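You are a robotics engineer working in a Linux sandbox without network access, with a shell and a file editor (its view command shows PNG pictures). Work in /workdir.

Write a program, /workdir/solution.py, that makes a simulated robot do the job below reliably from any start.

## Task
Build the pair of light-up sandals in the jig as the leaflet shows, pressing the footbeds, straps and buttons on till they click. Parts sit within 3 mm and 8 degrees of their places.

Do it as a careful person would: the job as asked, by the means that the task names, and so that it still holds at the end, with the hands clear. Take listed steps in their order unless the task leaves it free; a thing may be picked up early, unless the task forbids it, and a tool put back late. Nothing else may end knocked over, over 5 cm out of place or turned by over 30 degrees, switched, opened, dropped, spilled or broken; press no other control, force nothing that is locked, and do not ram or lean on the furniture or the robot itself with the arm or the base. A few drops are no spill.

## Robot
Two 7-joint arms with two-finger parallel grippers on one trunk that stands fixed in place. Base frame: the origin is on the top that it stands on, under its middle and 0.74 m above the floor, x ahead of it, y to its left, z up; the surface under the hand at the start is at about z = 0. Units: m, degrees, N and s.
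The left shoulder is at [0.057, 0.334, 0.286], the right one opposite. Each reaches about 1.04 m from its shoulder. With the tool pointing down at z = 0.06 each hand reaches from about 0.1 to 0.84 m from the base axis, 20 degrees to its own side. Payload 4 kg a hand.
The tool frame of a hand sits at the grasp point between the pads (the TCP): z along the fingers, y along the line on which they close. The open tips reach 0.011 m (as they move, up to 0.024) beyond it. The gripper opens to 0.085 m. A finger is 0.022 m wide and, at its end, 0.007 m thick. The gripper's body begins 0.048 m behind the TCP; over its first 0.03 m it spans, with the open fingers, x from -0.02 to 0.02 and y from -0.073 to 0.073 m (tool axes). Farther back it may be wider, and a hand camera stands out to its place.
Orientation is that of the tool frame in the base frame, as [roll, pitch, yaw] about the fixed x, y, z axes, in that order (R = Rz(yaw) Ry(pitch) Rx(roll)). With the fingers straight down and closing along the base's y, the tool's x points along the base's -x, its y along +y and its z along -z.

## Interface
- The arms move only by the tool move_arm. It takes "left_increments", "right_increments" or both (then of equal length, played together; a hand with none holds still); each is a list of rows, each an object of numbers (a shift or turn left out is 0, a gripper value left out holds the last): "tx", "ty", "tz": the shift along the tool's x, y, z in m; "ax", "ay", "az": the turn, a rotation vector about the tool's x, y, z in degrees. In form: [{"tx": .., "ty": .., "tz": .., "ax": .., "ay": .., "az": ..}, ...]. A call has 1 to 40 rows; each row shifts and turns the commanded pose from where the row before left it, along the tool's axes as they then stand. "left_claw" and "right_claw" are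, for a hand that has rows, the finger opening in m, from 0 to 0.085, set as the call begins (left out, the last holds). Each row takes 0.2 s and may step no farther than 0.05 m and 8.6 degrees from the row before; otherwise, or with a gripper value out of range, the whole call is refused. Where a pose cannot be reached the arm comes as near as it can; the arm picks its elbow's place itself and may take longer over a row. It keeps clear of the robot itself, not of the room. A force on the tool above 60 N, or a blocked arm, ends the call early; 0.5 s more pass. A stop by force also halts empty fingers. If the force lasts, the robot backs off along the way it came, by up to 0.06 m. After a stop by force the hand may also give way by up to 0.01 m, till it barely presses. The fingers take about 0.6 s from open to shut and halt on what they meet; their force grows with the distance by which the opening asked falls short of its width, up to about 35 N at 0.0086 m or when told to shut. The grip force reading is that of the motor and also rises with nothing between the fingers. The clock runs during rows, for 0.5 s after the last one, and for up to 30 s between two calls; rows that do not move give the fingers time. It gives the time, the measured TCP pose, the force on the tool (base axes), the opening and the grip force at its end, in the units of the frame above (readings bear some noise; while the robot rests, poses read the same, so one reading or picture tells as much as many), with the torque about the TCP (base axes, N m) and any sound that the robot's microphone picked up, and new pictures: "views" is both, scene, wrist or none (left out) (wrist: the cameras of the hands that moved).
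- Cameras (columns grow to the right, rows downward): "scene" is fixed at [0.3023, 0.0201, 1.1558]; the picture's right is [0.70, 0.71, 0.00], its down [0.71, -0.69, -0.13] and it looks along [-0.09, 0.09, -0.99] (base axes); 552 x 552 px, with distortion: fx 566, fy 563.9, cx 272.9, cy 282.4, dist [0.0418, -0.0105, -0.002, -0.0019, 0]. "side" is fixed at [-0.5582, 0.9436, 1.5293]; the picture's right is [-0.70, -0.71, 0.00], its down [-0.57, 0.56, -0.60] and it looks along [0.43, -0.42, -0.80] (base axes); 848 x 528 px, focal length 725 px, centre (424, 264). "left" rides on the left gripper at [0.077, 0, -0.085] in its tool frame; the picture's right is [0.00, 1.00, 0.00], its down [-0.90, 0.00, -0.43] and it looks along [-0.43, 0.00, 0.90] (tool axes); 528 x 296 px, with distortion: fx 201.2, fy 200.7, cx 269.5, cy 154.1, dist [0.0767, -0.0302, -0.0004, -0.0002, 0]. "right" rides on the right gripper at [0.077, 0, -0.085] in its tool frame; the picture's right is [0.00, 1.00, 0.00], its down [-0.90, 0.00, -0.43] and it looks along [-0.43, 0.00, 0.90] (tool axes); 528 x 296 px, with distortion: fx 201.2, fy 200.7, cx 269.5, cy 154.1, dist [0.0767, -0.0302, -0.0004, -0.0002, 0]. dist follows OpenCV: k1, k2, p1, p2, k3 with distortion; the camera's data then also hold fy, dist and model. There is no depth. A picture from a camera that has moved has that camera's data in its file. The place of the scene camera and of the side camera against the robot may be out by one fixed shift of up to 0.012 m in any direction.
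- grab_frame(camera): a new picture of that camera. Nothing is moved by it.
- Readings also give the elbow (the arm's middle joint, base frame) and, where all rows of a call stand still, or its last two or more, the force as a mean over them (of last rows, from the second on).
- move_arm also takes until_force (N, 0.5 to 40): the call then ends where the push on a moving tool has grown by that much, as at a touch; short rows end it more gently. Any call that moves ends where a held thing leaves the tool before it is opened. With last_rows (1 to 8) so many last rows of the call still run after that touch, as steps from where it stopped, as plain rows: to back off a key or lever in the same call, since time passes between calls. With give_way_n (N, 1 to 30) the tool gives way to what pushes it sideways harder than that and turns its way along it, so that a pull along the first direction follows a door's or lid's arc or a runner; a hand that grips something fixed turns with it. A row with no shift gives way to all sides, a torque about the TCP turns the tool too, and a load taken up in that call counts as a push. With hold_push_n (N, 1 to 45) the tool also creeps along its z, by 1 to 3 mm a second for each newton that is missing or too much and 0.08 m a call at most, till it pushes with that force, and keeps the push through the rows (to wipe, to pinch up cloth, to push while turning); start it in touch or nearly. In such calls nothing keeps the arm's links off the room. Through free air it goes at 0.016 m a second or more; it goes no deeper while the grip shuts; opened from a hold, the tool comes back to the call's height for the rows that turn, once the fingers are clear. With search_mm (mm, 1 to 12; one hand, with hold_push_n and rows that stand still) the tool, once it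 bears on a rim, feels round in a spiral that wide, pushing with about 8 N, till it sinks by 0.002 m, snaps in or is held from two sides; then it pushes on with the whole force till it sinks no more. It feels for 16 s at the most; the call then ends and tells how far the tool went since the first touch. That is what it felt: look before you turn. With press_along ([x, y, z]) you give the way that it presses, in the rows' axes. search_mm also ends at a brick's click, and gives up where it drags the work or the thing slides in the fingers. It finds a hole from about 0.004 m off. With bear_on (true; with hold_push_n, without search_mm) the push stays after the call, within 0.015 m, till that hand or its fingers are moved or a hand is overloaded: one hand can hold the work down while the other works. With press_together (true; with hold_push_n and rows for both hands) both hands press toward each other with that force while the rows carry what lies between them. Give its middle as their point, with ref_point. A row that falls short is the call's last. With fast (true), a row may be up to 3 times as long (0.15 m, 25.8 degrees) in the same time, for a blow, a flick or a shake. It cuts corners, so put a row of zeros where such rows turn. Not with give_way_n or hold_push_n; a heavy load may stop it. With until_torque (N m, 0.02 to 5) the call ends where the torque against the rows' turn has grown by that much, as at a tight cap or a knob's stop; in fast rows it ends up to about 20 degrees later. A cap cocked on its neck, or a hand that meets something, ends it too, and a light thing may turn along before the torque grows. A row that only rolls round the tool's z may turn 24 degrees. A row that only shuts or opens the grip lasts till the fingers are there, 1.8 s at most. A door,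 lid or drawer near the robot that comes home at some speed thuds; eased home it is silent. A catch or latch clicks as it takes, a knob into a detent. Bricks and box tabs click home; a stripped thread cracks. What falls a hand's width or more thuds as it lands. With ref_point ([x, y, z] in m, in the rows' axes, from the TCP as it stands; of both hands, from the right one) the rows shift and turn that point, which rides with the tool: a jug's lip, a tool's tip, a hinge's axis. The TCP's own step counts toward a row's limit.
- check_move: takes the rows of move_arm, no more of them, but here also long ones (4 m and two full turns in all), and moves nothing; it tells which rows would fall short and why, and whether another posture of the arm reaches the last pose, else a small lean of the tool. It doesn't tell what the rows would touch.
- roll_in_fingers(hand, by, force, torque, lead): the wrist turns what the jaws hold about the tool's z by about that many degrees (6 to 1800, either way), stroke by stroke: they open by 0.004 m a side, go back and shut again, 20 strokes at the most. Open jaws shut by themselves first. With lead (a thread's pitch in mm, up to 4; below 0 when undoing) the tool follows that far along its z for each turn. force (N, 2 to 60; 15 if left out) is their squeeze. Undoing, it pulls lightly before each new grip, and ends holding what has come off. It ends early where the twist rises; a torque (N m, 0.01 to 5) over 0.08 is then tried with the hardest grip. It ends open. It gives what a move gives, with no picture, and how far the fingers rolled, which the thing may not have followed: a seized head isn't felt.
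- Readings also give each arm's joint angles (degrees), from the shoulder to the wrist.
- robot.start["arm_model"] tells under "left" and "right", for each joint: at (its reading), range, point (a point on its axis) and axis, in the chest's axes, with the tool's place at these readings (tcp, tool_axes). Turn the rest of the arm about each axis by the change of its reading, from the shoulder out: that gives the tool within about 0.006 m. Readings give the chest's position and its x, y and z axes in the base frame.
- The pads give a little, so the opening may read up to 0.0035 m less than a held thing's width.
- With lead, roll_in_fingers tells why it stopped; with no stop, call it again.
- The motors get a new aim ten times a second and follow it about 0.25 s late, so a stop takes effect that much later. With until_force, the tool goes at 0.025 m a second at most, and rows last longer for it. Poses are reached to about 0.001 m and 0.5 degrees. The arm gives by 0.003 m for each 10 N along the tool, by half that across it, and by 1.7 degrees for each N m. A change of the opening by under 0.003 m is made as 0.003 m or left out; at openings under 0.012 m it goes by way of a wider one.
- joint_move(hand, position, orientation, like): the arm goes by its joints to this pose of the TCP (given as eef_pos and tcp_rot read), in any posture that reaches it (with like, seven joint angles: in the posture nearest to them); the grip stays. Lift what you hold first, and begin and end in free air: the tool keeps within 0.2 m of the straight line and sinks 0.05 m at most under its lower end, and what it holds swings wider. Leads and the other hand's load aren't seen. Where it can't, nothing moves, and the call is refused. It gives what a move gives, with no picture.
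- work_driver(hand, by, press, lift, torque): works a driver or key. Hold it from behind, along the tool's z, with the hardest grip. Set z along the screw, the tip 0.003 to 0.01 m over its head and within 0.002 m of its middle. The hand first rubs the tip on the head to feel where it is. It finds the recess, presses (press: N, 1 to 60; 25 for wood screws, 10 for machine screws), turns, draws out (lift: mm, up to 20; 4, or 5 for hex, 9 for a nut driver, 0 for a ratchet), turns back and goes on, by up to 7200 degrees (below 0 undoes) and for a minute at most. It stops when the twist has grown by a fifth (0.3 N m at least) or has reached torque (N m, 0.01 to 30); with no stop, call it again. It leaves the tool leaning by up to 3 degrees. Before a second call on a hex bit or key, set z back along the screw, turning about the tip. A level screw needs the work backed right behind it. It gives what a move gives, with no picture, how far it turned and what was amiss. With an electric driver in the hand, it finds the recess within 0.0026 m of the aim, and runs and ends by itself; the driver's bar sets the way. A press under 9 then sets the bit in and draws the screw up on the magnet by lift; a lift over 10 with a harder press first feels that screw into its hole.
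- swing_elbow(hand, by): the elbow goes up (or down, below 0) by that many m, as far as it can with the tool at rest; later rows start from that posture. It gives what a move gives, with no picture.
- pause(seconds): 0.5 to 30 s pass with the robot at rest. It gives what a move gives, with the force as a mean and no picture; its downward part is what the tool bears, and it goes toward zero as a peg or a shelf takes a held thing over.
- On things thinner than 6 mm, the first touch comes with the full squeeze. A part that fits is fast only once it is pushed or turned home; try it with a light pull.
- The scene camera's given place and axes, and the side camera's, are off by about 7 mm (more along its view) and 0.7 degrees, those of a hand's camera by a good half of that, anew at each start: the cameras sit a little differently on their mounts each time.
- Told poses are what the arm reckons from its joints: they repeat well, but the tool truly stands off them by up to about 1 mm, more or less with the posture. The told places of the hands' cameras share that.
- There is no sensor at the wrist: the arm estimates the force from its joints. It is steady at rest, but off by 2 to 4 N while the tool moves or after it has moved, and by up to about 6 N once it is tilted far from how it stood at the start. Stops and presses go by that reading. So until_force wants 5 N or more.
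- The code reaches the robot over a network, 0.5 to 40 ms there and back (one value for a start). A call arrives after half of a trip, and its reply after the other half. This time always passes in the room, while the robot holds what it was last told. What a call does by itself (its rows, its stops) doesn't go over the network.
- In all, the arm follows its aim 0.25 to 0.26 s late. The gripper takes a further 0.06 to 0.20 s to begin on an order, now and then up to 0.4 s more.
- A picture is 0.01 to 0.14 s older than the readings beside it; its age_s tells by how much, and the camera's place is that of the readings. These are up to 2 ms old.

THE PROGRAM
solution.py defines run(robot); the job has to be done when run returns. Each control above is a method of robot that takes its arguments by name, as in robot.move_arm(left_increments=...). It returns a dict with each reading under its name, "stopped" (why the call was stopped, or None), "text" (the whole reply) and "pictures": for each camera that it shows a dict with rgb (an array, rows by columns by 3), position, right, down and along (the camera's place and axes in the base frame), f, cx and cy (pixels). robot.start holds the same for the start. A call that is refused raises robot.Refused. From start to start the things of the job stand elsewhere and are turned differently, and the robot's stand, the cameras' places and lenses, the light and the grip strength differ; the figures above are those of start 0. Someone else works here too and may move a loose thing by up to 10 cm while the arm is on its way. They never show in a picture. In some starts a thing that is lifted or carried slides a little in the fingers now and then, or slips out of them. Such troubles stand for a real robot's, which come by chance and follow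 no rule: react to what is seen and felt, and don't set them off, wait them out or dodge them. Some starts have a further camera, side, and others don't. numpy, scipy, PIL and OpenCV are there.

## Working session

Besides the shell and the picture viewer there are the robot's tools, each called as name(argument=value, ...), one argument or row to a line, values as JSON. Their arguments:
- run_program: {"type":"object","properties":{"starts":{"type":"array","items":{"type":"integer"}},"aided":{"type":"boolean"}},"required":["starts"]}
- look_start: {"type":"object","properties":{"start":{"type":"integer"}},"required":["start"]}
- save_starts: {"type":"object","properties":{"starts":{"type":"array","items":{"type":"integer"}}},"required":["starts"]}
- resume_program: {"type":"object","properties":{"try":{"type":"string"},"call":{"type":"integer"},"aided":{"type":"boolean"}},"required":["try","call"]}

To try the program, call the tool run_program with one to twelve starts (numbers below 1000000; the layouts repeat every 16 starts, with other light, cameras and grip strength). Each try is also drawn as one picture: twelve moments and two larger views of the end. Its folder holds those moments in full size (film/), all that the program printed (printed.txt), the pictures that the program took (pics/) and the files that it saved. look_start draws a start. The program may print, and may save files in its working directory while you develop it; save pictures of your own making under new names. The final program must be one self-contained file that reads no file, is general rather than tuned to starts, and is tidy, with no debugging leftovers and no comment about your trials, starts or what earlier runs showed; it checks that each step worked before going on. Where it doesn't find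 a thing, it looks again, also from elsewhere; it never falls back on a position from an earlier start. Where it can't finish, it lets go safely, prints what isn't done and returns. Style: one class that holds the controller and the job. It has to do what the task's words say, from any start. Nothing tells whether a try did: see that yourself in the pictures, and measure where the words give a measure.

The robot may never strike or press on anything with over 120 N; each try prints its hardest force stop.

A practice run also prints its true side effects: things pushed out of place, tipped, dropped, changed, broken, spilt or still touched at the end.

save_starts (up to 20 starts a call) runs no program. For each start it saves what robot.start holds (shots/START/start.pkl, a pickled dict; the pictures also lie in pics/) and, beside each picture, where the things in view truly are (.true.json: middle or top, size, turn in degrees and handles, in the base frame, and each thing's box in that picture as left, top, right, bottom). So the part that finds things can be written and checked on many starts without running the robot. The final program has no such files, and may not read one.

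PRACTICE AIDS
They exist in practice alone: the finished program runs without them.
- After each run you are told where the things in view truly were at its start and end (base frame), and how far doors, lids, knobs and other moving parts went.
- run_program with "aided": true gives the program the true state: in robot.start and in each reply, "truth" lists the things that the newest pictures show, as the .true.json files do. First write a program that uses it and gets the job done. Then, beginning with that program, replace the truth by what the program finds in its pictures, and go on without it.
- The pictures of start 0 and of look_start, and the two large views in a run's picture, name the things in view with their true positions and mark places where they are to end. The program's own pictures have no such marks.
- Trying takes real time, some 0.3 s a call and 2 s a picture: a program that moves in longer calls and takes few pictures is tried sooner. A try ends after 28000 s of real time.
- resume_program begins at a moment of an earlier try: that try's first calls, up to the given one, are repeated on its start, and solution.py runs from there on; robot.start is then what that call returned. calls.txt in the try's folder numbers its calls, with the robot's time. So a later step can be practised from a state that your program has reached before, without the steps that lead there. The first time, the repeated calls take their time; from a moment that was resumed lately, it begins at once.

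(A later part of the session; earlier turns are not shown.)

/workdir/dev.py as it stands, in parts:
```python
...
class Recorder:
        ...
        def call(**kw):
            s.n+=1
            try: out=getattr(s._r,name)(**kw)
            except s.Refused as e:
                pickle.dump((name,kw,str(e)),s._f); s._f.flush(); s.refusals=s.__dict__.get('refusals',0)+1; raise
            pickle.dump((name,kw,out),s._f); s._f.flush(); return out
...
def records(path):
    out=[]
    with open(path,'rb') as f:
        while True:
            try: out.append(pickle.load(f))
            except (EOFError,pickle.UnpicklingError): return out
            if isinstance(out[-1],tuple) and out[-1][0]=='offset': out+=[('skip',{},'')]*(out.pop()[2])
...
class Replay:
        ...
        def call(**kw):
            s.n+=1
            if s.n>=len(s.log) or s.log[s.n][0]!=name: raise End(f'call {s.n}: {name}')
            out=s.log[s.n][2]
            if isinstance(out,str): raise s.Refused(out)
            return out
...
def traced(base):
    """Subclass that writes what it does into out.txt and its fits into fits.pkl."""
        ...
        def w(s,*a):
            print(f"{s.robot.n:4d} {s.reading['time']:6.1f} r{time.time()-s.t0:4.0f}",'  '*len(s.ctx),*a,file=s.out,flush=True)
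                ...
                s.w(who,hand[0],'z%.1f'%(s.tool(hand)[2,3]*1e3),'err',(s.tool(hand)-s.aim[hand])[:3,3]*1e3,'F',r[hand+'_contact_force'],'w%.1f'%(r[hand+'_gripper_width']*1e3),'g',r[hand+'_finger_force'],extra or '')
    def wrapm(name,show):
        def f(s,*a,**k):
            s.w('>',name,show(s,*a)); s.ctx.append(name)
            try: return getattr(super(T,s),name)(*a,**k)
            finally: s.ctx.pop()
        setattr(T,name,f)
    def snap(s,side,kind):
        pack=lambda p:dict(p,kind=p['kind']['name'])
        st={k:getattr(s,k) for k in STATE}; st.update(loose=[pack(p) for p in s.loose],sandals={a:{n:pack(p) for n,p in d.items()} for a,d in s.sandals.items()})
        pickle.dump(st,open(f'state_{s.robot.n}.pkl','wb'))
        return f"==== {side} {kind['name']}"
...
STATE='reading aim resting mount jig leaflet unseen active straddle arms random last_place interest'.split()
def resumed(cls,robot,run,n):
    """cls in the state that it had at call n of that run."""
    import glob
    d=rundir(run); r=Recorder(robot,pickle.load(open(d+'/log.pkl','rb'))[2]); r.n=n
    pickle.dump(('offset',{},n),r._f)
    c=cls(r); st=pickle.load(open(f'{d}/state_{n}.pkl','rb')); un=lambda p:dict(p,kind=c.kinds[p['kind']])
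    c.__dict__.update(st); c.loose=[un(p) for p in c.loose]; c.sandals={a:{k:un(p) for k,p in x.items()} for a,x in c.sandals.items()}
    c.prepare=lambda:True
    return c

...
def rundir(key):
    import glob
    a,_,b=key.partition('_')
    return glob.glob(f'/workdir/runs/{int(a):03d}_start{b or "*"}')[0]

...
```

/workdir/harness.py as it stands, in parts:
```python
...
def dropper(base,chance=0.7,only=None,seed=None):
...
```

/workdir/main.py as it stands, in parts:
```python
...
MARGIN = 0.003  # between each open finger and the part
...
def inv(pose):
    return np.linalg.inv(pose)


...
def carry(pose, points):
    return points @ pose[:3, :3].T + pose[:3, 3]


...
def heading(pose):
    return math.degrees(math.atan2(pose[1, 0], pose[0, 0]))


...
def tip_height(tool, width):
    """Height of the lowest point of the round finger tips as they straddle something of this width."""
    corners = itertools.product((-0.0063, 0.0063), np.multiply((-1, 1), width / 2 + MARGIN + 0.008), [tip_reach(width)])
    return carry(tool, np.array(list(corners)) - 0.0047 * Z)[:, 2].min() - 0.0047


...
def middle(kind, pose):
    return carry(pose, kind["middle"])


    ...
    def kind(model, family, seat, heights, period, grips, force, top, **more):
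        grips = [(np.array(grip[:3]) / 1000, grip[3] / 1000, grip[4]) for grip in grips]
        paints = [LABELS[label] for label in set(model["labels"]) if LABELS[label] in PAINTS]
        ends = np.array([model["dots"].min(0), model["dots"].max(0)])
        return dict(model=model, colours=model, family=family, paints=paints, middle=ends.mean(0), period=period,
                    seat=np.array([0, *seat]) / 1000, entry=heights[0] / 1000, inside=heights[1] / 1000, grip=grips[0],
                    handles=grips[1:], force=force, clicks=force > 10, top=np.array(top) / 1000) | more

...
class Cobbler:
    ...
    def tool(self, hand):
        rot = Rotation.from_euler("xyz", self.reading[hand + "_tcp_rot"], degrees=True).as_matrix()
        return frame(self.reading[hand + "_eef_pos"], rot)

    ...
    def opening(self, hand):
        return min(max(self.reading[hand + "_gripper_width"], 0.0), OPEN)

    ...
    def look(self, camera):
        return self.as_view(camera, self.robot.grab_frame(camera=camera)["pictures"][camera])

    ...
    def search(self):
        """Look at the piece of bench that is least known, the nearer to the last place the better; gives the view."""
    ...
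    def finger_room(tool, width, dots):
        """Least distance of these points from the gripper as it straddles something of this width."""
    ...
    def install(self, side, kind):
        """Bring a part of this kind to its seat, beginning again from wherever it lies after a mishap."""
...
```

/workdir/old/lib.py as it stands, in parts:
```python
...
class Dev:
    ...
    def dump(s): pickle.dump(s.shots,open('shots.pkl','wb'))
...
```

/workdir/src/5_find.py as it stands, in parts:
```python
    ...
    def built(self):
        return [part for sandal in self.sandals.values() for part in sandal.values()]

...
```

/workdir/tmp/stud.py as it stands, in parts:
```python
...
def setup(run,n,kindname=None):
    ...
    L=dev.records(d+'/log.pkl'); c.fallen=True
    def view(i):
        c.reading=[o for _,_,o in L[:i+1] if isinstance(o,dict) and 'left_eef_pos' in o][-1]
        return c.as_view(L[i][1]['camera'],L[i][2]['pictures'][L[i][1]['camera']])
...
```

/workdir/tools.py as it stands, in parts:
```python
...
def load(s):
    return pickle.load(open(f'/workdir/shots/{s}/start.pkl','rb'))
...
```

View /workdir/tmp/a.png

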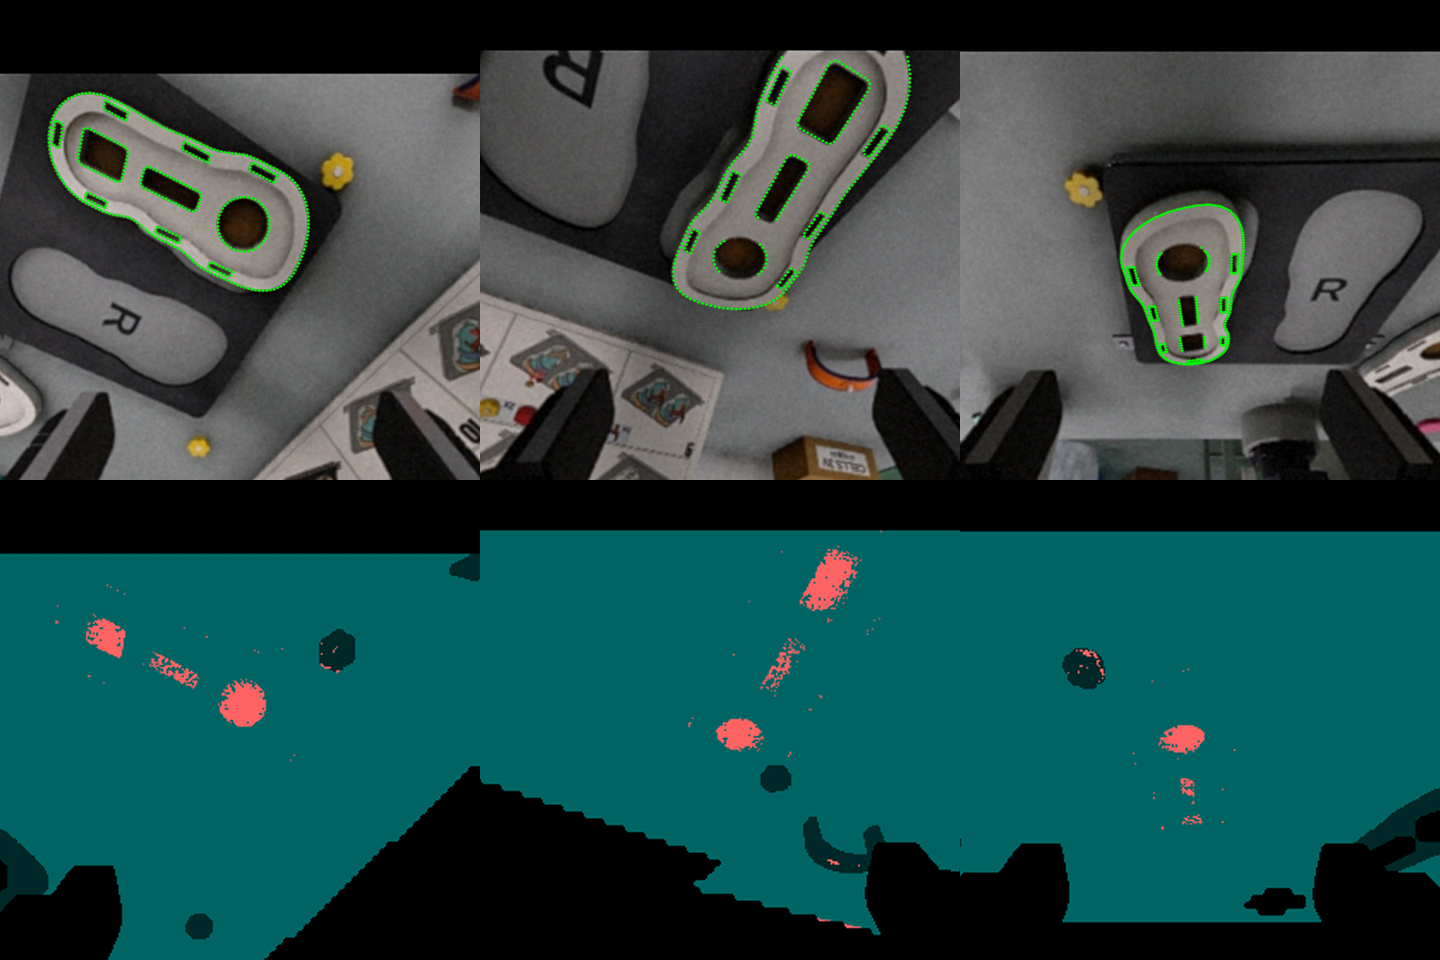

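```bash
cd /workdir; python3 - <<'E'
s=open('dev.py').read()
s=s.replace('''    def wrapm(name,show):''','''        def look(s,camera):
            v=base.look(s,camera); v['n']=s.robot.n; return v
        def locate(s,kind,views,place,guesses):
            st=state_of(s); score,P=base.locate(s,kind,views,place,guesses)
            pickle.dump(dict(st=st,kind=kind['name'],views=[v['n'] for v in views],place=place,guesses=guesses,score=score,pose=P),open(f'study_{s.robot.n}.pkl','wb'))
            s.w('STUDY',[v['n'] for v in views],(place*1e3).round(),'%.2f'%score,*([] if P is None else [(main.middle(kind,P)*1e3).round(),'up',P[2,:3].round(2),'yaw %.0f'%heading(P)]))
            return score,P
        def approach(s,side,part):
            st=state_of(s,part)
            try: return base.approach(s,side,part)
            except RuntimeError:
                pickle.dump(dict(st=st,side=side),open(f'approach_{s.robot.n}.pkl','wb')); raise
    def wrapm(name,show):''')
s=s.replace('''        pack=lambda p:dict(p,kind=p['kind']['name'])
        st={k:getattr(s,k) for k in STATE}; st.update(loose=[pack(p) for p in s.loose],sandals={a:{n:pack(p) for n,p in d.items()} for a,d in s.sandals.items()})
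        pickle.dump(st,open''','''        pickle.dump(state_of(s),open''')
s=s.replace('''def resumed(''','''def state_of(s,part=None):
    import copy
    pack=lambda p:dict(p,kind=p['kind']['name'],**({'this':True} if p is part else {}))
    st={k:getattr(s,k) for k in STATE+['fallen','doubted','shunned']}; st.update(loose=[pack(p) for p in s.loose],sandals={a:{n:pack(p) for n,p in d.items()} for a,d in s.sandals.items()})
    st['reading']={k:v for k,v in st['reading'].items() if k!='pictures'}
    return copy.deepcopy(st)
def resumed(''')
s=s.replace("st=pickle.load(open(f'{d}/state_{n}.pkl','rb')); un=lambda p:dict(p,kind=c.kinds[p['kind']])\n    arms=","st=n if isinstance(n,dict) else pickle.load(open(f'{d}/state_{n}.pkl','rb')); un=lambda p:dict(p,kind=c.kinds[p['kind']])\n    arms=")
open('dev.py','w').write(s)
E
mkdir -p tmp/025_start50; cat > tmp/rp.py <<'E'
import sys,os,dev,harness,main,types,pickle
from main import *
os.chdir('/workdir/tmp/025_start50')
cls=harness.dropper(dev.traced(Cobbler))
d=dev.rundir('25_50'); r=dev.Replay(d+'/log.pkl'); c=cls(r); st=pickle.load(open(d+'/state_38.pkl','rb')); un=lambda p:dict(p,kind=c.kinds[p['kind']])
c.__dict__.update(st); c.loose=[un(p) for p in c.loose]; r.n=38
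r.log=r.log[:75]
try: c.install('left',c.kinds['left outsole'])
except dev.End as e: print(e)
E
./py tmp/rp.py; grep -v 'err \[' tmp/025_start50/out.txt | cut -c1-150 | tail -22
```

```text
call 75: joint_move
  38  176.0 r   0        > travel left [444.9 330.1 660. ] yaw -0 lean 50
  45  192.4 r   1      fit look_closely q0.97 d [ 0.43 -0.19  0.  ] [-0. -0. -0.] at [219.91 239.29   0.  ] -83.9
  52  201.3 r   1      fit see_load q0.88 d [ 0.02 -0.09  0.35] [ 0.24 -0.09  0.6 ] at [219.6  239.05 112.45] -83.6
  52  201.3 r   1    > place 
  52  201.3 r   1      > travel right [272.96 123.24 136.46] yaw -1 lean 0
  53  203.0 r   1      DROP over
  55  206.5 r   1    NOTE left outsole for the left sandal: it slipped out of the fingers
  55  206.5 r   1    > search 
  56  208.0 r   1      > travel right [336.47  98.34 195.74] yaw 120 lean 0
  58  214.2 r   2    > travel right [274.6  104.51 159.58] yaw -150 lean 25
  60  217.7 r   2    > travel right [378.25 132.28 159.58] yaw 0 lean 25
  62  226.0 r   3    > travel right [294.93 180.39 159.58] yaw 120 lean 25
  64  231.2 r  25    STUDY [60, 62, 64] [323. 132.  12.] 0.30 [286. 129.  23.] up [0.3  0.1  0.95] yaw -88
  64  231.2 r  25    > search 
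  64  231.2 r  25      > travel right [334.1  130.72 195.74] yaw -30 lean 0
  66  257.1 r  26    > travel right [268.98 106.1  159.58] yaw -150 lean 25
  68  268.3 r  26    > travel right [365.19 106.1  159.58] yaw -30 lean 25
  70  277.3 r  26    > travel right [317.09 189.42 159.58] yaw 90 lean 25
  72  282.3 r  49    STUDY [68, 70, 72] [317. 134.  12.] 0.28 [287. 131.  20.] up [0.22 0.29 0.93] yaw -94
  72  282.3 r  49    > search 
  72  282.3 r  49      > travel left [ 67.28 580.81 195.74] yaw -150 lean 0
  72  282.3 r  49        > travel right [ 444.9 -329.9  660. ] yaw -0 lean 50
```

```bash
cd /workdir; wc -l tmp/bench.py; head -50 tmp/bench.py | cut -c1-220; ls runs | awk -F_ '{print $1}' | uniq -c | tr '\n' ' '
```

```text
22 tmp/bench.py
import sys,dev,main,numpy as np,cv2,glob,re,collections,time
from main import *
from multiprocessing import Pool
def one(key):
    d=dev.rundir(key); n=min(int(re.search(r'(\d+)\.pkl',f)[1]) for f in glob.glob(d+'/state_*.pkl'))
    c=dev.offline(key,n); L=dev.records(d+'/log.pkl')[:n+1]; hit=collections.Counter(); bad=[]; 
    ref=[p for k in c.kinds.values() for p in c.stock(k)[0]]; seen=collections.Counter()
    for i,(nm,kw,out) in enumerate(L):
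        if isinstance(out,str): continue
        if 'left_eef_pos' in out: c.reading=out
        if nm=='grab_frame' and kw['camera'] in SIDES:
            v=c.as_view(kw['camera'],out['pictures'][kw['camera']])
            for p in c.detect(v):
                m=[j for j,r in enumerate(ref) if r['kind'] is p['kind'] and length((r['pose']-p['pose'])[:3,3])<0.012]
                if m: hit[p['kind']['name'].split()[-2 if 'strap' in p['kind']['name'] or 'button' in p['kind']['name'] else -1]]+=1
                else: bad.append((key,i,p['kind']['name'],(p['pose'][:2,3]*1e3).round().tolist(),round(float(p['worth']),2)))
    return hit,bad
if __name__=='__main__':
    t=time.time(); R=Pool(2).map(one,sys.argv[1:] or ['18_%d'%i for i in range(18,26)])
    print(sorted(sum((h for h,_ in R),collections.Counter()).items()), '%.0f s'%(time.time()-t))
    for _,b in R:
        for x in b: print(*x)
      1 002       1 003       1 004       1 005       1 006       8 007       1 008       1 009       1 010       1 011       1 012       1 013       1 014       1 015       3 016       8 017       8 018       8 019      12 020       1 021       1 022       1 023       1 024      10 025 
```

```bash
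cd /workdir; ./py st.py 25_50 783 max=60; ./py st.py 25_50 1206 max=45
```

```text
right footbed
783 > pick [216.9 387.1] -99 worth 0.4
788 fit look_closely q0.71 at [215.31 389.11 -0.] -97.7
792 grasp l z22.5 w52.0 g 11.5
794 > set_aside
798 put_down l z22.0 w52.0 g 11.2 "row 11 (left hand): force; the commanded pose now lies on the row's l
799       TRUE right footbed [ 271 -111    5] yaw -90 tilt 0
801 > pick [271.1 -110.3] -90 worth 1.0
806 fit look_closely q0.99 at [270.31 -110.84 -0.] -89.7
810 grasp l z26.2 w40.5 g 13.8
813 fit see_load q0.84 at [269.71 -110.94 111.85] -90.1
813 > place
815 DROP low
816       TRUE right footbed [277  16  30] yaw -89 tilt 0
817 NOTE it slipped out of the fingers
818 > search
827 > pick [276.9 17.2] -89 worth 2.0
833 grasp l z52.2 w50.8 g 9.1
834 pick l z59.5 w48.5 g 1.6 'row 3 (left hand): the held thing left the tool; the commanded pose is now
834 NOTE it has slid in the fingers
835 NOTE it slipped out of the fingers
835 > search
845 > pick [275.5 15.6] -91 worth 2.0
851 grasp r z54.0 w47.3 g 31.7
852 pick r z63.6 w33.3 g 1.2 'row 3 (right hand): the held thing left the tool; the commanded pose is no
852 NOTE it slipped out of the fingers
853       TRUE right footbed [276  20  32] yaw -89 tilt 5
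854 > search
863 > pick [275.6 20.5] -89 worth 2.0
867 pick r z56.9 w68.5 g 0.2 "row 8 (right hand): force; the commanded pose now lies on the row's line, 
867 NOTE the fingers didn't get hold of it
868 > search
876 > pick [276.3 20.2] -89 worth 2.0
880 pick r z57.0 w68.5 g 0.3 "row 8 (right hand): force; the commanded pose now lies on the row's line, 
880 NOTE the fingers didn't get hold of it
881 > search
889 > pick [275.7 20.1] -89 worth 2.0
893 pick r z59.5 w68.5 g 0.7 "row 9 (right hand): force; the commanded pose now lies on the row's line, 
893 NOTE the fingers didn't get hold of it
894 > search
902 > pick [276.8 20.7] -88 worth 2.0
906 pick r z57.9 w68.5 g 0.0 "row 8 (right hand): force; the commanded pose now lies on the row's line, 
906 NOTE the fingers didn't get hold of it
heel strap
1206 > pick [365.9 506.5] -33 worth 0.2
1212 fit look_closely q0.74 at [365.48 506.47 -0.] -31.4
1216 grasp l z47.5 w47.5 g 4.7
1219 fit see_load q0.72 at [365.01 505.87 93.19] -31.7
1219 > place
1220 DROP way
1221 drop l z153.6 w61.2 g 0.0 {'heard': 'thud'}
1221       TRUE heel strap [282 208  30] yaw -60 tilt 150
1222 NOTE it slipped out of the fingers
1222 > search
1222       TRUE heel strap [276 205  30] yaw -59 tilt 159
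1236 > pick [275.1 212.6] -59 worth 2.0
1240 pick l z69.2 w63.3 g 0.4 "row 13 (left hand): force; the commanded pose now lies on the row's line, 
1240 NOTE the fingers didn't get hold of it
1241 > search
1250 > pick [274.4 212.6] -62 worth 2.0
1255 pick l z67.3 w63.3 g 0.4 "row 13 (left hand): force; the commanded pose now lies on the row's line, 
1255 NOTE the fingers didn't get hold of it
1256 > search
1268 > pick [275.0 212.8] -62 worth 2.0
1273 pick r z66.2 w63.3 g 0.3 "row 15 (right hand): force; the commanded pose now lies on the row's line,
1273 NOTE the fingers didn't get hold of it
1273       TRUE heel strap [273 209  32] yaw -61 tilt 150
1274 > search
1283 > pick [275.7 213.2] -61 worth 2.0
1288 pick r z75.9 w12.0 g 0.0 "row 11 (right hand): force; the commanded pose now lies on the row's line,
1288 NOTE the fingers didn't get hold of it
1289 > search
1301 > pick [277.8 213.9] -59 worth 2.0
1305 pick r z67.7 w63.3 g 0.0 "row 14 (right hand): force; the commanded pose now lies on the row's line,
1305 NOTE the fingers didn't get hold of it
1306 > search
1316 > pick [276.8 213.4] -60 worth 2.0
1321 pick l z68.9 w63.3 g 0.0 "row 13 (left hand): force; the commanded pose now lies on the row's line, 
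1321 NOTE the fingers didn't get hold of it
1322 > search
1331 > pick [275.1 212.6] -61 worth 2.0
1337 pick r z73.9 w11.2 g 0.6 "row 12 (right hand): force; the commanded pose now lies on the row's line,
1337 NOTE the fingers didn't get hold of it
```

```bash
cd /workdir; cat tmp/slips.py | cut -c1-200; ./py tmp/slips.py 17 18 19 20 22 23 24 25 2>&1 | cut -c1-170 | tail -70
```

```text
import sys,dev,glob,re,numpy as np
for d in sorted(sum((glob.glob(f'runs/{int(r):03d}_*') for r in sys.argv[1:]),[])):
    try: lines=open(d+'/out.txt').read().splitlines()
    except: continue
    hits=[(int(l[:4]),l) for l in lines if 'NOTE' in l and ('slipped' in l or 'slid' in l)]
    if not hits: continue
    L=dev.records(d+'/log.pkl')
    for n,l in hits:
        nm,kw,out=L[n]
        if nm=='grab_frame': print(d[5:],n,l.split('NOTE')[1][:60],'(seen)'); continue
        k=n-1
        while isinstance(L[k][2],str) or 'left_eef_pos' not in L[k][2]: k-=1
        b=L[k][2]; hand=kw.get('hand') or ('left' if 'left_increments' in kw else 'right')
        g=n
        while not(L[g][0]=='move_arm' and hand+'_claw' in L[g][1]): g-=1
        print(d[5:],n,l.split('NOTE')[1].split(' for')[0],nm,'dt %.1f'%(out['time']-b['time']),'since grasp %.1f'%(out['time']-L[g][2]['time']),'moved %.0f'%(1e3*np.linalg.norm(np.subtract(out[hand+'_
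025_start56 762  instep strap move_arm dt 1.5 since grasp 0.0 moved 0  w 0.0283 0.0132 f 0.1 0.1 | None None
025_start56 819  heel strap move_arm dt 1.5 since grasp 0.0 moved 0  w 0.0613 0.0459 f 0.1 0.0 | None None
025_start56 897  heel strap move_arm dt 1.5 since grasp 0.0 moved 0  w 0.0608 0.0456 f 0.1 0.1 | None None
025_start56 1012  round button move_arm dt 1.5 since grasp 0.0 moved 0  w 0.0196 0.0053 f 0.2 0.1 | None None
025_start56 1082  flower button move_arm dt 1.8 since grasp 0.0 moved 0  w 0.0241 0.0084 f 0.0 0.0 | None None
025_start58 40  left outsole move_arm dt 1.7 since grasp 0.0 moved 0  w 0.0695 0.0543 f 0.2 0.0 | None None
025_start58 101  right outsole move_arm dt 1.5 since grasp 0.0 moved 1  w 0.0695 0.0547 f 0.1 0.1 | None None
025_start58 145  right outsole move_arm dt 1.6 since grasp 1.6 moved 9  w 0.0568 0.0547 f 4.3 1.1 | None None
025_start58 205  light module move_arm dt 1.7 since grasp 0.0 moved 0  w 0.0308 0.016 f 0.0 0.2 | None None
025_start58 310  light module move_arm dt 1.5 since grasp 0.0 moved 0  w 0.0239 0.0101 f 0.1 0.0 | None None
025_start58 446  ball cushion move_arm dt 1.5 since grasp 0.0 moved 0  w 0.0384 0.0236 f 0.1 0.0 | None None
025_start58 501  ball cushion move_arm dt 1.5 since grasp 0.0 moved 1  w 0.0376 0.0228 f 0.1 0.2 | None None
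025_start58 556  left footbed move_arm dt 1.7 since grasp 0.0 moved 0  w 0.0517 0.0365 f 0.0 0.1 | None None
025_start58 579  left footbed move_arm dt 1.8 since grasp 10.3 moved 59  w 0.0464 0.0333 f 31.7 0.0 | stopped in row 4 (left hand): the held thing left the tool; the comm
025_start58 736  right footbed for the right sandal: it has slid in the fing (seen)
025_start58 833  right footbed move_arm dt 1.1 since grasp 1.1 moved 7  w 0.0488 0.0485 f 1.5 0.9 | None None
025_start58 850  right footbed move_arm dt 1.4 since grasp 1.4 moved 6  w 0.0488 0.0485 f 2.6 1.1 | stopped in row 3 (left hand): the held thing left the tool; the comman
025_start58 868  right footbed move_arm dt 1.3 since grasp 1.3 moved 7  w 0.0547 0.0481 f 18.8 0.6 | stopped in row 3 (right hand): the held thing left the tool; the comm
025_start58 885  right footbed move_arm dt 1.1 since grasp 1.1 moved 6  w 0.0369 0.0365 f 1.7 0.0 | None None
025_start58 906  right footbed move_arm dt 1.0 since grasp 1.0 moved 8  w 0.026 0.0249 f 3.8 1.1 | stopped in row 3 (left hand): the held thing left the tool; the command
025_start58 1144  toe strap move_arm dt 1.6 since grasp 0.0 moved 0  w 0.0279 0.0131 f 0.0 0.2 | None None
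025_start58 1252  instep strap move_arm dt 2.1 since grasp 0.0 moved 0  w 0.0283 0.0123 f 0.0 0.1 | None None
025_start58 1338  heel strap for the left sandal: it has slid in the fingers (seen)
025_start58 1407  heel strap move_arm dt 1.5 since grasp 0.0 moved 0  w 0.0608 0.0456 f 0.0 0.1 | None None
025_start58 1562  round button move_arm dt 2.3 since grasp 3.4 moved 102  w 0.0156 0.0047 f 31.0 0.1 | stopped in row 9 (left hand): the held thing left the tool; the com
025_start58 2008  round button move_arm dt 1.6 since grasp 0.0 moved 1  w 0.0196 0.0051 f 0.1 0.1 | None None
025_start58 2089  flower button move_arm dt 1.7 since grasp 0.0 moved 0  w 0.0239 0.0101 f 0.1 0.0 | None None
025_start58 2144  flower button move_arm dt 1.5 since grasp 0.0 moved 0  w 0.0239 0.0097 f 0.1 0.0 | None None
025_start61 44  left outsole move_arm dt 1.5 since grasp 0.0 moved 0  w 0.0698 0.055 f 0.0 0.1 | None None
025_start61 120  right outsole move_arm dt 1.7 since grasp 0.0 moved 0  w 0.0706 0.0542 f 0.0 0.0 | None None
025_start61 197  light module move_arm dt 1.7 since grasp 0.0 moved 0  w 0.0312 0.016 f 0.0 0.1 | None None
025_start61 300  light module move_arm dt 1.6 since grasp 0.0 moved 0  w 0.0242 0.0082 f 0.1 0.0 | None None
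025_start61 387  arch shank move_arm dt 1.5 since grasp 0.0 moved 0  w 0.016 0.0 f 0.0 22.1 | None None
025_start61 524  arch shank joint_move dt 1.6 since grasp 5.1 moved 52 of 271 w 0.0117 0.0 f 28.3 22.3 | stopped (right hand): the held thing left the tool; the commanded
025_start61 718  ball cushion move_arm dt 1.5 since grasp 0.0 moved 0  w 0.0378 0.0226 f 0.0 0.0 | None None
025_start61 809  left footbed move_arm dt 1.5 since grasp 0.0 moved 0  w 0.0511 0.0363 f 0.0 0.1 | None None
025_start61 867  right footbed for the right sandal: it has slid in the fing (seen)
025_start61 1025  toe strap move_arm dt 1.5 since grasp 0.0 moved 0  w 0.0281 0.0129 f 0.0 0.0 | None None
025_start61 1042  toe strap move_arm dt 0.9 since grasp 0.9 moved 8  w 0.0612 0.0628 f 6.2 9.8 | stopped in row 3 (right hand): the held thing left the tool; the commande
025_start61 1043  toe strap move_arm dt 1.2 since grasp 2.1 moved 31  w 0.0628 0.062 f 9.8 0.1 | stopped in row 5 (right hand): the held thing left the tool; the commande
025_start61 1196  instep strap move_arm dt 1.5 since grasp 0.0 moved 0  w 0.0281 0.0129 f 0.1 0.1 | None None
025_start61 1221  instep strap for the right sandal: it has slid in the finge (seen)
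025_start61 1287  heel strap move_arm dt 1.6 since grasp 0.0 moved 0  w 0.0612 0.0464 f 0.2 0.1 | None None
025_start61 1367  heel strap move_arm dt 1.5 since grasp 0.0 moved 0  w 0.0608 0.046 f 0.0 0.0 | None None
025_start61 1446  round button move_arm dt 1.5 since grasp 0.0 moved 1  w 0.0195 0.0047 f 0.0 0.0 | None None
025_start61 1524  round button move_arm dt 1.8 since grasp 2.9 moved 70  w 0.0156 0.0043 f 27.6 0.0 | stopped in row 7 (right hand): the held thing left the tool; the com
025_start61 1596  round button move_arm dt 1.7 since grasp 0.0 moved 0  w 0.0199 0.0043 f 0.1 0.1 | None None
025_start65 78  right outsole move_arm dt 1.5 since grasp 0.0 moved 0  w 0.03 0.0149 f 0.0 0.0 | None None
025_start65 289  light module move_arm dt 2.0 since grasp 3.1 moved 103  w 0.0199 0.0096 f 36.3 0.1 | stopped in row 9 (left hand): the held thing left the tool; the comm
025_start65 314  light module move_arm dt 0.4 since grasp 18.3 moved 0  w 0.0173 0.0089 f 2.3 0.0 | stopped in row 1 (left hand): the held thing left the tool; the comman
025_start65 339  light module joint_move dt 1.4 since grasp 4.8 moved 31 of 214 w 0.0199 0.0096 f 35.3 0.0 | stopped (left hand): the held thing left the tool; the comman
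025_start65 376  light module move_arm dt 1.7 since grasp 0.0 moved 0  w 0.024 0.0096 f 0.1 0.1 | None None
025_start65 467  arch shank move_arm dt 1.5 since grasp 0.0 moved 0  w 0.0156 0.0 f 0.0 31.2 | None None
025_start65 488  arch shank joint_move dt 5.4 since grasp 8.6 moved 222 of 246 w 0.0379 0.0269 f 38.0 0.1 | stopped (right hand): the held thing left the tool; the comman
025_start65 532  arch shank joint_move dt 3.2 since grasp 6.7 moved 161 of 320 w 0.012 0.0 f 39.0 31.4 | stopped (right hand): the held thing left the tool; the commanded
025_start65 641  arch shank move_arm dt 1.8 since grasp 0.0 moved 0  w 0.0156 0.0 f 0.0 31.4 | None None
025_start65 762  ball cushion move_arm dt 1.5 since grasp 0.0 moved 0  w 0.0384 0.0235 f 0.1 0.0 | None None
025_start65 820  ball cushion move_arm dt 1.7 since grasp 0.0 moved 0  w 0.0384 0.0233 f 0.0 0.0 | None None
025_start65 910  right footbed move_arm dt 1.6 since grasp 0.0 moved 0  w 0.0516 0.0365 f 0.0 0.0 | None None
025_start65 1031  toe strap move_arm dt 2.7 since grasp 16.3 moved 31  w 0.0096 0.0096 f 2.3 1.4 | None None
025_start65 1076  toe strap move_arm dt 1.8 since grasp 0.0 moved 0  w 0.0281 0.0127 f 0.1 0.0 | None None
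025_start65 1166  toe strap for the right sandal: it has slid in the fingers (seen)
025_start65 1235  instep strap move_arm dt 1.5 since grasp 0.0 moved 0  w 0.0283 0.0132 f 0.1 0.0 | None None
025_start65 1312  instep strap move_arm dt 1.5 since grasp 0.0 moved 0  w 0.0281 0.0132 f 0.1 0.2 | None None
025_start65 1385  heel strap move_arm dt 1.5 since grasp 0.0 moved 0  w 0.0605 0.0456 f 0.0 0.0 | None None
025_start65 1537  heel strap move_arm dt 1.5 since grasp 0.0 moved 0  w 0.0607 0.0461 f 0.1 0.2 | None None
025_start65 1643  round button move_arm dt 1.5 since grasp 0.0 moved 0  w 0.0192 0.0043 f 0.0 0.1 | None None
025_start65 1953  round button move_arm dt 1.7 since grasp 0.0 moved 0  w 0.0197 0.0048 f 0.0 0.1 | None None
025_start65 2153  flower button move_arm dt 1.7 since grasp 0.0 moved 0  w 0.0269 0.0108 f 0.0 0.1 | None None
025_start65 2237  flower button move_arm dt 1.9 since grasp 0.0 moved 1  w 0.024 0.0101 f 0.0 0.0 | None None
```

```bash
cd /workdir; cat tmp/crop.py | head -20 | cut -c1-200; ./py tmp/stud.py 25_50 1206 1230 1232 1236 half=70 2>&1 | tail -12; grep -E '^12(2[2-9]|3[0-9]|40) ' runs/025_start50/out.txt | cut -c1-140
```

```text
"""crop.py RUN zoom half  call:x,y,z ... : zoomed crops around room points (mm)"""
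import sys,dev,main,numpy as np,types,cv2,tools,glob,pickle
from main import *
run=sys.argv[1]; zoom=float(sys.argv[2]); half=int(sys.argv[3]); d=dev.rundir(run); L=dev.records(d+'/log.pkl')
c=dev.offline(run,sorted(int(f.split('_')[-1][:-4]) for f in glob.glob(d+'/state_*'))[0]); ims=[]
for a in sys.argv[4:]:
    n,p=a.split(':'); n=int(n); p=np.array(p.split(','),float)/1000
    while L[n][0]!='grab_frame': n+=1
    k=n
    while isinstance(L[k][2],str) or 'left_eef_pos' not in L[k][2]: k-=1
    c.reading=L[k][2]; cam=L[n][1]['camera']; v=c.as_view(cam,L[n][2]['pictures'][cam])
    im=dev.overlay(c,v,[],centre=p,half=half,scale=zoom); cv2.putText(im,str(n),(3,12),0,0.45,(255,255,0)); ims.append(im)
tools.save('a',tools.grid(ims,min(len(ims),int(1300//ims[0].shape[1]))))
Traceback (most recent call last):
  File "/workdir/tmp/stud.py", line 16, in <module>
    c,kind,view,L=setup(a[0],int(a[1]),o.get('kind')); views=[view(int(i)) for i in a[2:]]
                                                              ~~~~^^^^^^^^
  File "/workdir/tmp/stud.py", line 12, in view
    return c.as_view(L[i][1]['camera'],L[i][2]['pictures'][L[i][1]['camera']])
                     ~~~~~~~^^^^^^^^^^
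KeyError: 'camera'
1222 3052.5 r3373      drop l z153.6 err [-0.28 -0.21  0.14] F [-0.2, -1.4, 2.2] w45.2 g 0.1 
1222 3052.5 r3373    NOTE heel strap for the left sandal: it slipped out of the fingers
1222 3052.5 r3373    > search 
1223 3054.1 r3374      vantage l z153.6 err [-0.28 -0.21  0.14] F [-0.4, -1.6, 2.4] w85.3 g 0.0 
1224 3055.6 r3376      vantage r z659.8 err [ 0.1  0.1 -0.2] F [-0.1, -0.9, -2.1] w85.3 g 0.0 
1224 3055.6 r3376      > travel left [337.13 158.98 195.74] yaw 150 lean 0
1226 3065.5 r3384    > travel right [242.39 194.36 129.06] yaw -150 lean 25
1226 3065.5 r3384      > travel left [444.9 330.1 660. ] yaw -0 lean 50
1230 3081.5 r3396    > travel right [294.24 194.36 129.06] yaw -30 lean 25
1233 3091.5 r3404    > travel left [283.28 235.26 129.06] yaw 60 lean 25
1233 3091.5 r3404      > travel right [ 444.9 -329.9  660. ] yaw -0 lean 50
1236 3099.1 r3423    > pick [275.1  212.63] -59 worth 2.00
1236 3099.1 r3424      > travel left [271.12 202.49 143.94] yaw 17 lean 42
1238 3117.5 r3435      hover l z144.0 err [0.08 0.41 0.06] F [-1.2, -1.5, 0.5] w63.3 g 0.0 
1239 3119.4 r3437      pick l z112.7 err [-0.12 -0.39  0.45] F [-0.6, -2.5, 1.8] w63.3 g 0.0 
1240 3122.6 r3440      pick l z69.2 err [0. 0. 0.] F [-0.4, -2.6, 0.4] w63.3 g 0.4 {'stopped': "stopped in row 13 (left hand): the force on 
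1240 3122.6 r3440    NOTE heel strap for the left sandal: the fingers didn't get hold of it
```

```bash
cd /workdir; sed -i "s/    def view(i):/    def view(i):\n        while L[i][0]!='grab_frame': i+=1/" tmp/stud.py; ./py tmp/stud.py 25_50 1206 1230 1233 1236 half=70 2>&1 | tail -12
```

```text
place [269.36 210.91  12.  ]
0.731 [275.49 204.14  29.12] up [ 0.32  0.16 -0.94] yaw -59
0.726 [275.49 204.13  29.09] up [ 0.32  0.16 -0.94] yaw -59
0.177 [278.69 198.74  17.15] up [-0.76 -0.07  0.65] yaw 116
0.188 [271.83 199.14  25.11] up [ 0.12 -0.98  0.19] yaw 137
0.730 [275.49 204.13  29.09] up [ 0.32  0.16 -0.94] yaw -59
0.183 [273.62 199.01  23.57] up [-0.63  0.72  0.29] yaw 141
```

View /workdir/tmp/a.png

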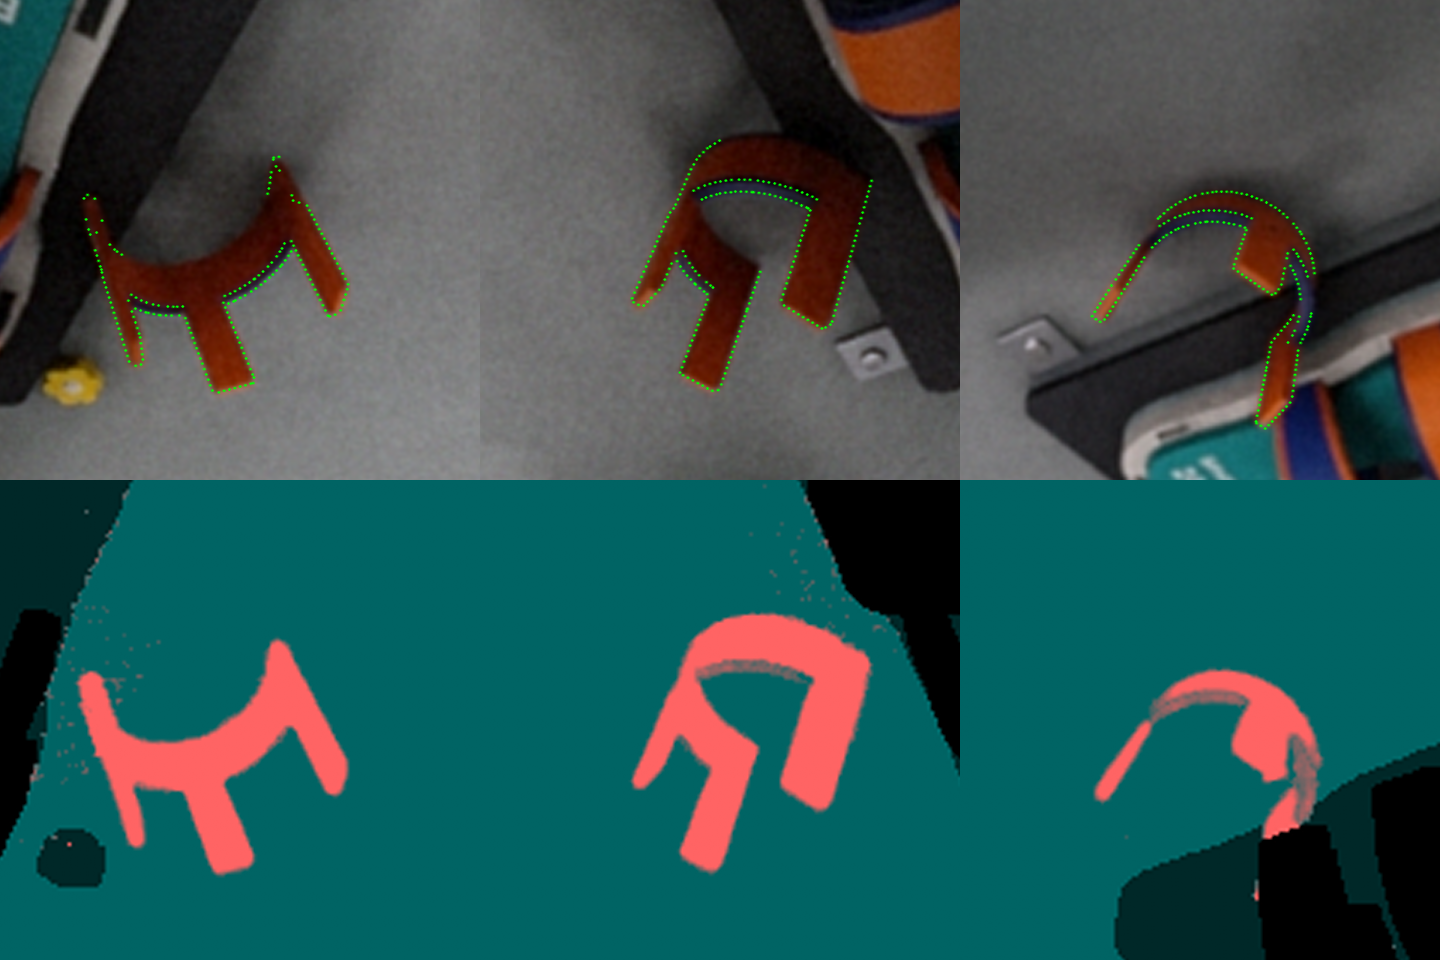

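```bash
cd /workdir; cat > tmp/touch.py <<'E'
"""touch.py RUN state call... : what is near the hand at these calls (pose of the part from study views given as v=a,b,c)"""
import sys; sys.path.insert(0,'tmp')
from stud import *
o=dict(x.split('=') for x in sys.argv[1:] if '=' in x); a=[x for x in sys.argv[1:] if '=' not in x]
c,kind,view,L=setup(a[0],int(a[1])); views=[view(int(i)) for i in o['v'].split(',')]
score,P=c.locate(kind,views,np.array(eval(o['place']))/1000,[])
for n in map(int,a[2:]):
    nm,kw,out=L[n]; hand='left' if 'left_increments' in kw else 'right'; c.reading=out; T=c.tool(hand); w=c.opening(hand)
    print(n,hand,'tcp',T[:3,3]*1e3,'z',T[:3,2].round(2),'y',T[:3,1].round(2),'w',w,'rows',len(kw[hand+'_increments']),out['stopped'][:20],'F',out[hand+'_contact_force'],'M',out[hand+'_wrist_torque'], 'tip z %.1f'%(1e3*tip_height(T,w-2*MARGIN)))
    for name,m,Q in [('own',kind['model'],P),('jig',c.jig_model,c.jig)]+[(p['kind']['name'],p['kind']['model'],p['pose']) for p in c.built()+c.loose]:
        d=carry(Q,m['dots']); r=c.finger_room(T,w-2*MARGIN,d)
        if r<0.012:
            k=np.argmin([c.finger_room(T,w-2*MARGIN,x[None]) for x in d]); print('   ',name,'%.1f'%(r*1e3),carry(inv(T),d[k])*1e3)
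E
./py tmp/touch.py 25_50 1206 1240 1255 1273 v=1230,1233,1236 place=275,205,12;./py tmp/touch.py 25_50 1206 1288 v=1276,1280,1283 place=275,205,12
```

```text
1240 left tcp [270.9 202.1  69.2] z [-0.4  -0.53 -0.75] y [ 0.49 -0.81  0.32] w 0.0633 rows 20 stopped in row 13 (l F [-0.4, -2.6, 0.4] M [0.16, -0.12, 0.0] tip z 37.3
    own 0.0 [  6.51 -39.34  11.32]
1255 left tcp [274.3 203.9  67.3] z [-0.65 -0.55 -0.53] y [-0.45  0.84 -0.32] w 0.0633 rows 20 stopped in row 13 (l F [0.0, -1.8, 2.6] M [0.15, -0.31, -0.26] tip z 37.3
    own 0.0 [-6.96 39.48 10.33]
1273 right tcp [261.5 203.   66.2] z [ 0.15 -0.27 -0.95] y [-0.45  0.84 -0.3 ] w 0.0633 rows 20 stopped in row 15 (r F [-1.3, -2.1, 0.1] M [0.48, 0.0, -0.16] tip z 35.5
    own 0.0 [-7.06 33.96 12.69]
    instep strap 11.2 [ 15.42 -47.79  25.72]
1288 right tcp [290.6 211.4  75.9] z [-0.05 -0.29 -0.96] y [-0.89 -0.43  0.18] w 0.012 rows 20 stopped in row 11 (r F [-0.3, -1.3, -0.5] M [0.38, 0.24, -0.09] tip z 48.7
    own 0.0 [-10.48  -9.7   23.07]
```

```bash
cd /workdir; ./py st.py 25_50 1535 max=40 name=round; ./py st.py 25_51 391 max=24;  ./py st.py 25_51 609 max=40 name='footbed|shank|cushion|light'
```

```text
round button
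1535 > search+++++++
1575 > pick [296.4 224.4] -0 worth 0.5
1578 fit look_again q0.41 at [297.21 222.59 -0.] -0.0
1580 fit look_closely q0.37 at [297.52 221.17 -0.] -0.0
1581 NOTE it isn't where it was
1581 > search+++
1623 > pick [297.1 224.7] 0 worth 0.5
1626 fit look_again q0.41 at [297.87 223.26 -0.] -0.0
1628 fit look_closely q0.27 at [298.58 221.97 -0.] 0.0
1629 NOTE it isn't where it was
1629 > search
1640 > pick [262.4 231.0] 86 worth 2.0
1646 grasp r z61.9 w4.7 g 0.1
1646 NOTE the fingers didn't get hold of it
1647 > search+++++++++++++++++++++++++++++
1743 > pick [297.1 223.] -0 worth 0.4
1746 fit look_again q0.53 at [295.98 222.3 -0.] -0.0
1748 fit look_closely q0.41 at [296.65 222.39 -0.] -0.0
1749 NOTE it isn't where it was
1749 > search+++++++++++++++++++++++++++++
arch shank
391 > pick [220.2 -539.4] 72 worth -0.0
396 fit look_closely q0.73 at [216.19 -540.6 -0.] 69.6
400 grasp r z28.3 w12.0 g 28.9
403 fit see_load q0.72 at [215.93 -540.45 112.18] 69.7
403 > place
404 DROP over
405       TRUE arch shank [ 233 -132   29] yaw 98 tilt 20
406 NOTE it slipped out of the fingers
407 > search
419 > pick [231.7 -127.9] -48 worth 2.0
419 NOTE no hand can get at it
419 > search
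429 > pick [233.1 -129.0] -68 worth 2.0
429 NOTE no hand can get at it
429 > search
439 > pick [233.4 -131.2] 98 worth 2.0
445 grasp l z54.7 w12.0 g 29.2
447 > set_aside
452 put_down l z26.2 w12.0 g 28.4 "row 11 (left hand): force; the commanded pose now lies on the row's l
453       TRUE arch shank [316 100   4] yaw 135 tilt 0
455 > pick [315.9 99.4] 135 worth 1.0
460 fit look_closely q0.74 at [315.15 99.11 -0.] 134.5
464 grasp l z28.7 w11.6 g 28.7
467 fit see_load q0.90 at [315.17 98.3 112.79] 134.5
left footbed
609 > pick [248.6 -357.6] -64 worth 0.4
614 fit look_closely q0.80 at [250.7 -355.65 -0.] -64.8
618 grasp l z26.5 w40.4 g 14.4
621 fit see_load q0.96 at [250.13 -355.7 111.1] -64.7
621 > place
622 DROP way
623 drop l z150.4 w51.6 g 0.0 {'heard': 'thud'}
623       TRUE left footbed [ 284 -261    5] yaw -66 tilt 0
624 NOTE it slipped out of the fingers
624 > search
634 > pick [284.6 -261.8] -66 worth 1.0
641 fit look_closely q0.88 at [283.77 -261.12 -0.] -65.7
645 grasp l z26.5 w40.4 g 14.8
648 fit see_load q0.95 at [283.24 -260.92 111.36] -65.9
648 > place
650 fit see_load q0.96 at [226.02 -26.74 110.03] -90.0
650 fit see_seat q1.00 at [225.83 -27.1 10.34] -89.8
653 fit see_load q0.95 at [226.29 -27.2 37.24] -90.0
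653 fit see_seat q0.99 at [225.83 -26.71 10.11] -90.6
653 > enter home z 50.2
666       TRUE arch shank [215 -26  21] yaw -25 tilt 90
666       TRUE left footbed [226 -27  32] yaw -91 tilt 0
667 > press_from_above
667       TRUE arch shank [215 -26  21] yaw -36 tilt 90
669 press_from_above l z60.0 w0.0 g 19.2 "row 10 (left hand): force; the commanded pose now lies on the 
680 NOTE it doesn't sit in its seat
680       TRUE arch shank [215 -27  21] yaw -59 tilt 90
681 > search
690 > pick [226.3 -27.2] -91 worth 2.0
696 grasp l z51.4 w43.6 g 27.1
698 > set_aside
702 put_down l z24.8 w43.6 g 27.0 "row 11 (left hand): force; the commanded pose now lies on the row's l
703       TRUE left footbed [343 126   5] yaw -45 tilt 0
705 > pick [342.6 126.3] -45 worth 1.0
710 fit look_closely q0.99 at [342.27 125.79 -0.] -45.4
714 grasp l z26.5 w40.8 g 13.3
717 fit see_load q0.97 at [342.3 126.06 112.09] -45.3
717 > place
719 fit see_load q0.90 at [225.96 -27.67 109.97] -90.1
719 fit see_seat q1.00 at [225.95 -27.27 10.34] -89.5
```

```bash
cd /workdir; grep '====' runs/025_start51/out.txt | head -8 | cut -c1-70; ./py st.py 25_51 $(grep '==== left arch' runs/025_start51/out.txt | cut -c1-4) max=40 name='shank' show='NOTE|DROP|> pick|> place|set_aside|> search|fit|> enter|press_from|push|sink'
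```

```text
  36  149.9 r 132  > install ==== left left outsole
 111  286.5 r 311  > install ==== right right outsole
 206  459.2 r 544  > install ==== left light module
 254  542.6 r 636  > install ==== right light module
 333  707.0 r 804  > install ==== left arch shank
 391  812.6 r 918  > install ==== right arch shank
 485 1026.0 r1143  > install ==== left ball cushion
 541 1132.0 r1248  > install ==== right ball cushion
arch shank
333 > pick [76.7 257.2] 57 worth -0.0
341 fit look_closely q0.87 at [78.02 256.58 -0.] 55.8
345 grasp r z27.2 w12.0 g 28.9
347 > set_aside
351 put_down r z26.9 w12.0 g 28.9 "row 11 (right hand): force; the commanded pose now lies on the row's 
352       TRUE arch shank [258 100   4] yaw -90 tilt 0
354 > pick [255.9 99.4] 90 worth 1.0
360 fit look_closely q0.98 at [257.2 99.67 -0.] 89.8
364 grasp r z27.9 w12.0 g 28.9
367 fit see_load q0.91 at [256.12 99.48 112.57] 90.0
367 > place
368 DROP over
369 drop r z137.5 w15.9 g 0.1 {'heard': 'thud'}
369       TRUE arch shank [216 -28  24] yaw 62 tilt 115
370 NOTE it slipped out of the fingers
371 > search
385 > press_from_above
386 press_from_above r z83.2 w6.8 g 0.1
387 press_from_above r z48.7 w6.8 g 0.2
387       TRUE arch shank [215 -25  21] yaw -73 tilt 89
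388 push r z47.8 w7.2 g 0.1
388       TRUE arch shank [216 -25  20] yaw -84 tilt 88
389 push r z48.5 w6.8 g 0.0
389       TRUE arch shank [216 -26  20] yaw -1 tilt 90
390 push r z49.4 w6.4 g 0.1
390       TRUE arch shank [216 -26  20] yaw 23 tilt 90
```

```bash
cd /workdir; cat > tmp/flips.py <<'E'
import sys,dev,glob,re,numpy as np
from main import *
for d in sorted(glob.glob('runs/025_*')):
    L=dev.records(d+'/log.pkl'); last=None; best={}
    for i,(nm,kw,out) in enumerate(L):
        if isinstance(out,str): continue
        if nm=='grab_frame':
            pic=out['pictures'][kw['camera']]
            for t in out.get('truth') or []:
                if re.search('shank|cushion|light',t['name']) and t['tilt']>170 and t['centre'][2]<0.006:
                    dist=np.linalg.norm(np.array(t['centre'])-pic['position']); k=(t['name'],round(t['centre'][0],2),round(t['centre'][1],2))
                    if dist<best.get(k,(9,))[0]: best[k]=(dist,i,t['centre'])
    for k,v in best.items(): print(d,k[0],'%.2f'%v[0],'%d:%d,%d,%d'%(v[1],*np.array(v[2])*1000))
E
./py tmp/flips.py; grep -h -A0 'press_from_above [lr]' runs/020_*/out.txt | head -0
```

```text
runs/025_start50 arch shank 0.15 599:308,-140,4
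runs/025_start51 ball cushion 0.15 516:342,45,4
runs/025_start52 light module 0.20 195:279,448,4
runs/025_start53 ball cushion 0.15 487:394,173,4
runs/025_start54 ball cushion 0.15 417:365,210,4
runs/025_start56 ball cushion 0.15 383:451,437,4
runs/025_start61 light module 0.20 206:376,226,4
runs/025_start61 light module 0.20 308:130,-265,4
runs/025_start61 ball cushion 0.15 739:439,307,4
runs/025_start65 arch shank 0.15 524:415,-159,4
runs/025_start65 ball cushion 0.15 779:411,433,4
runs/025_start65 ball cushion 0.15 838:492,-422,4
```

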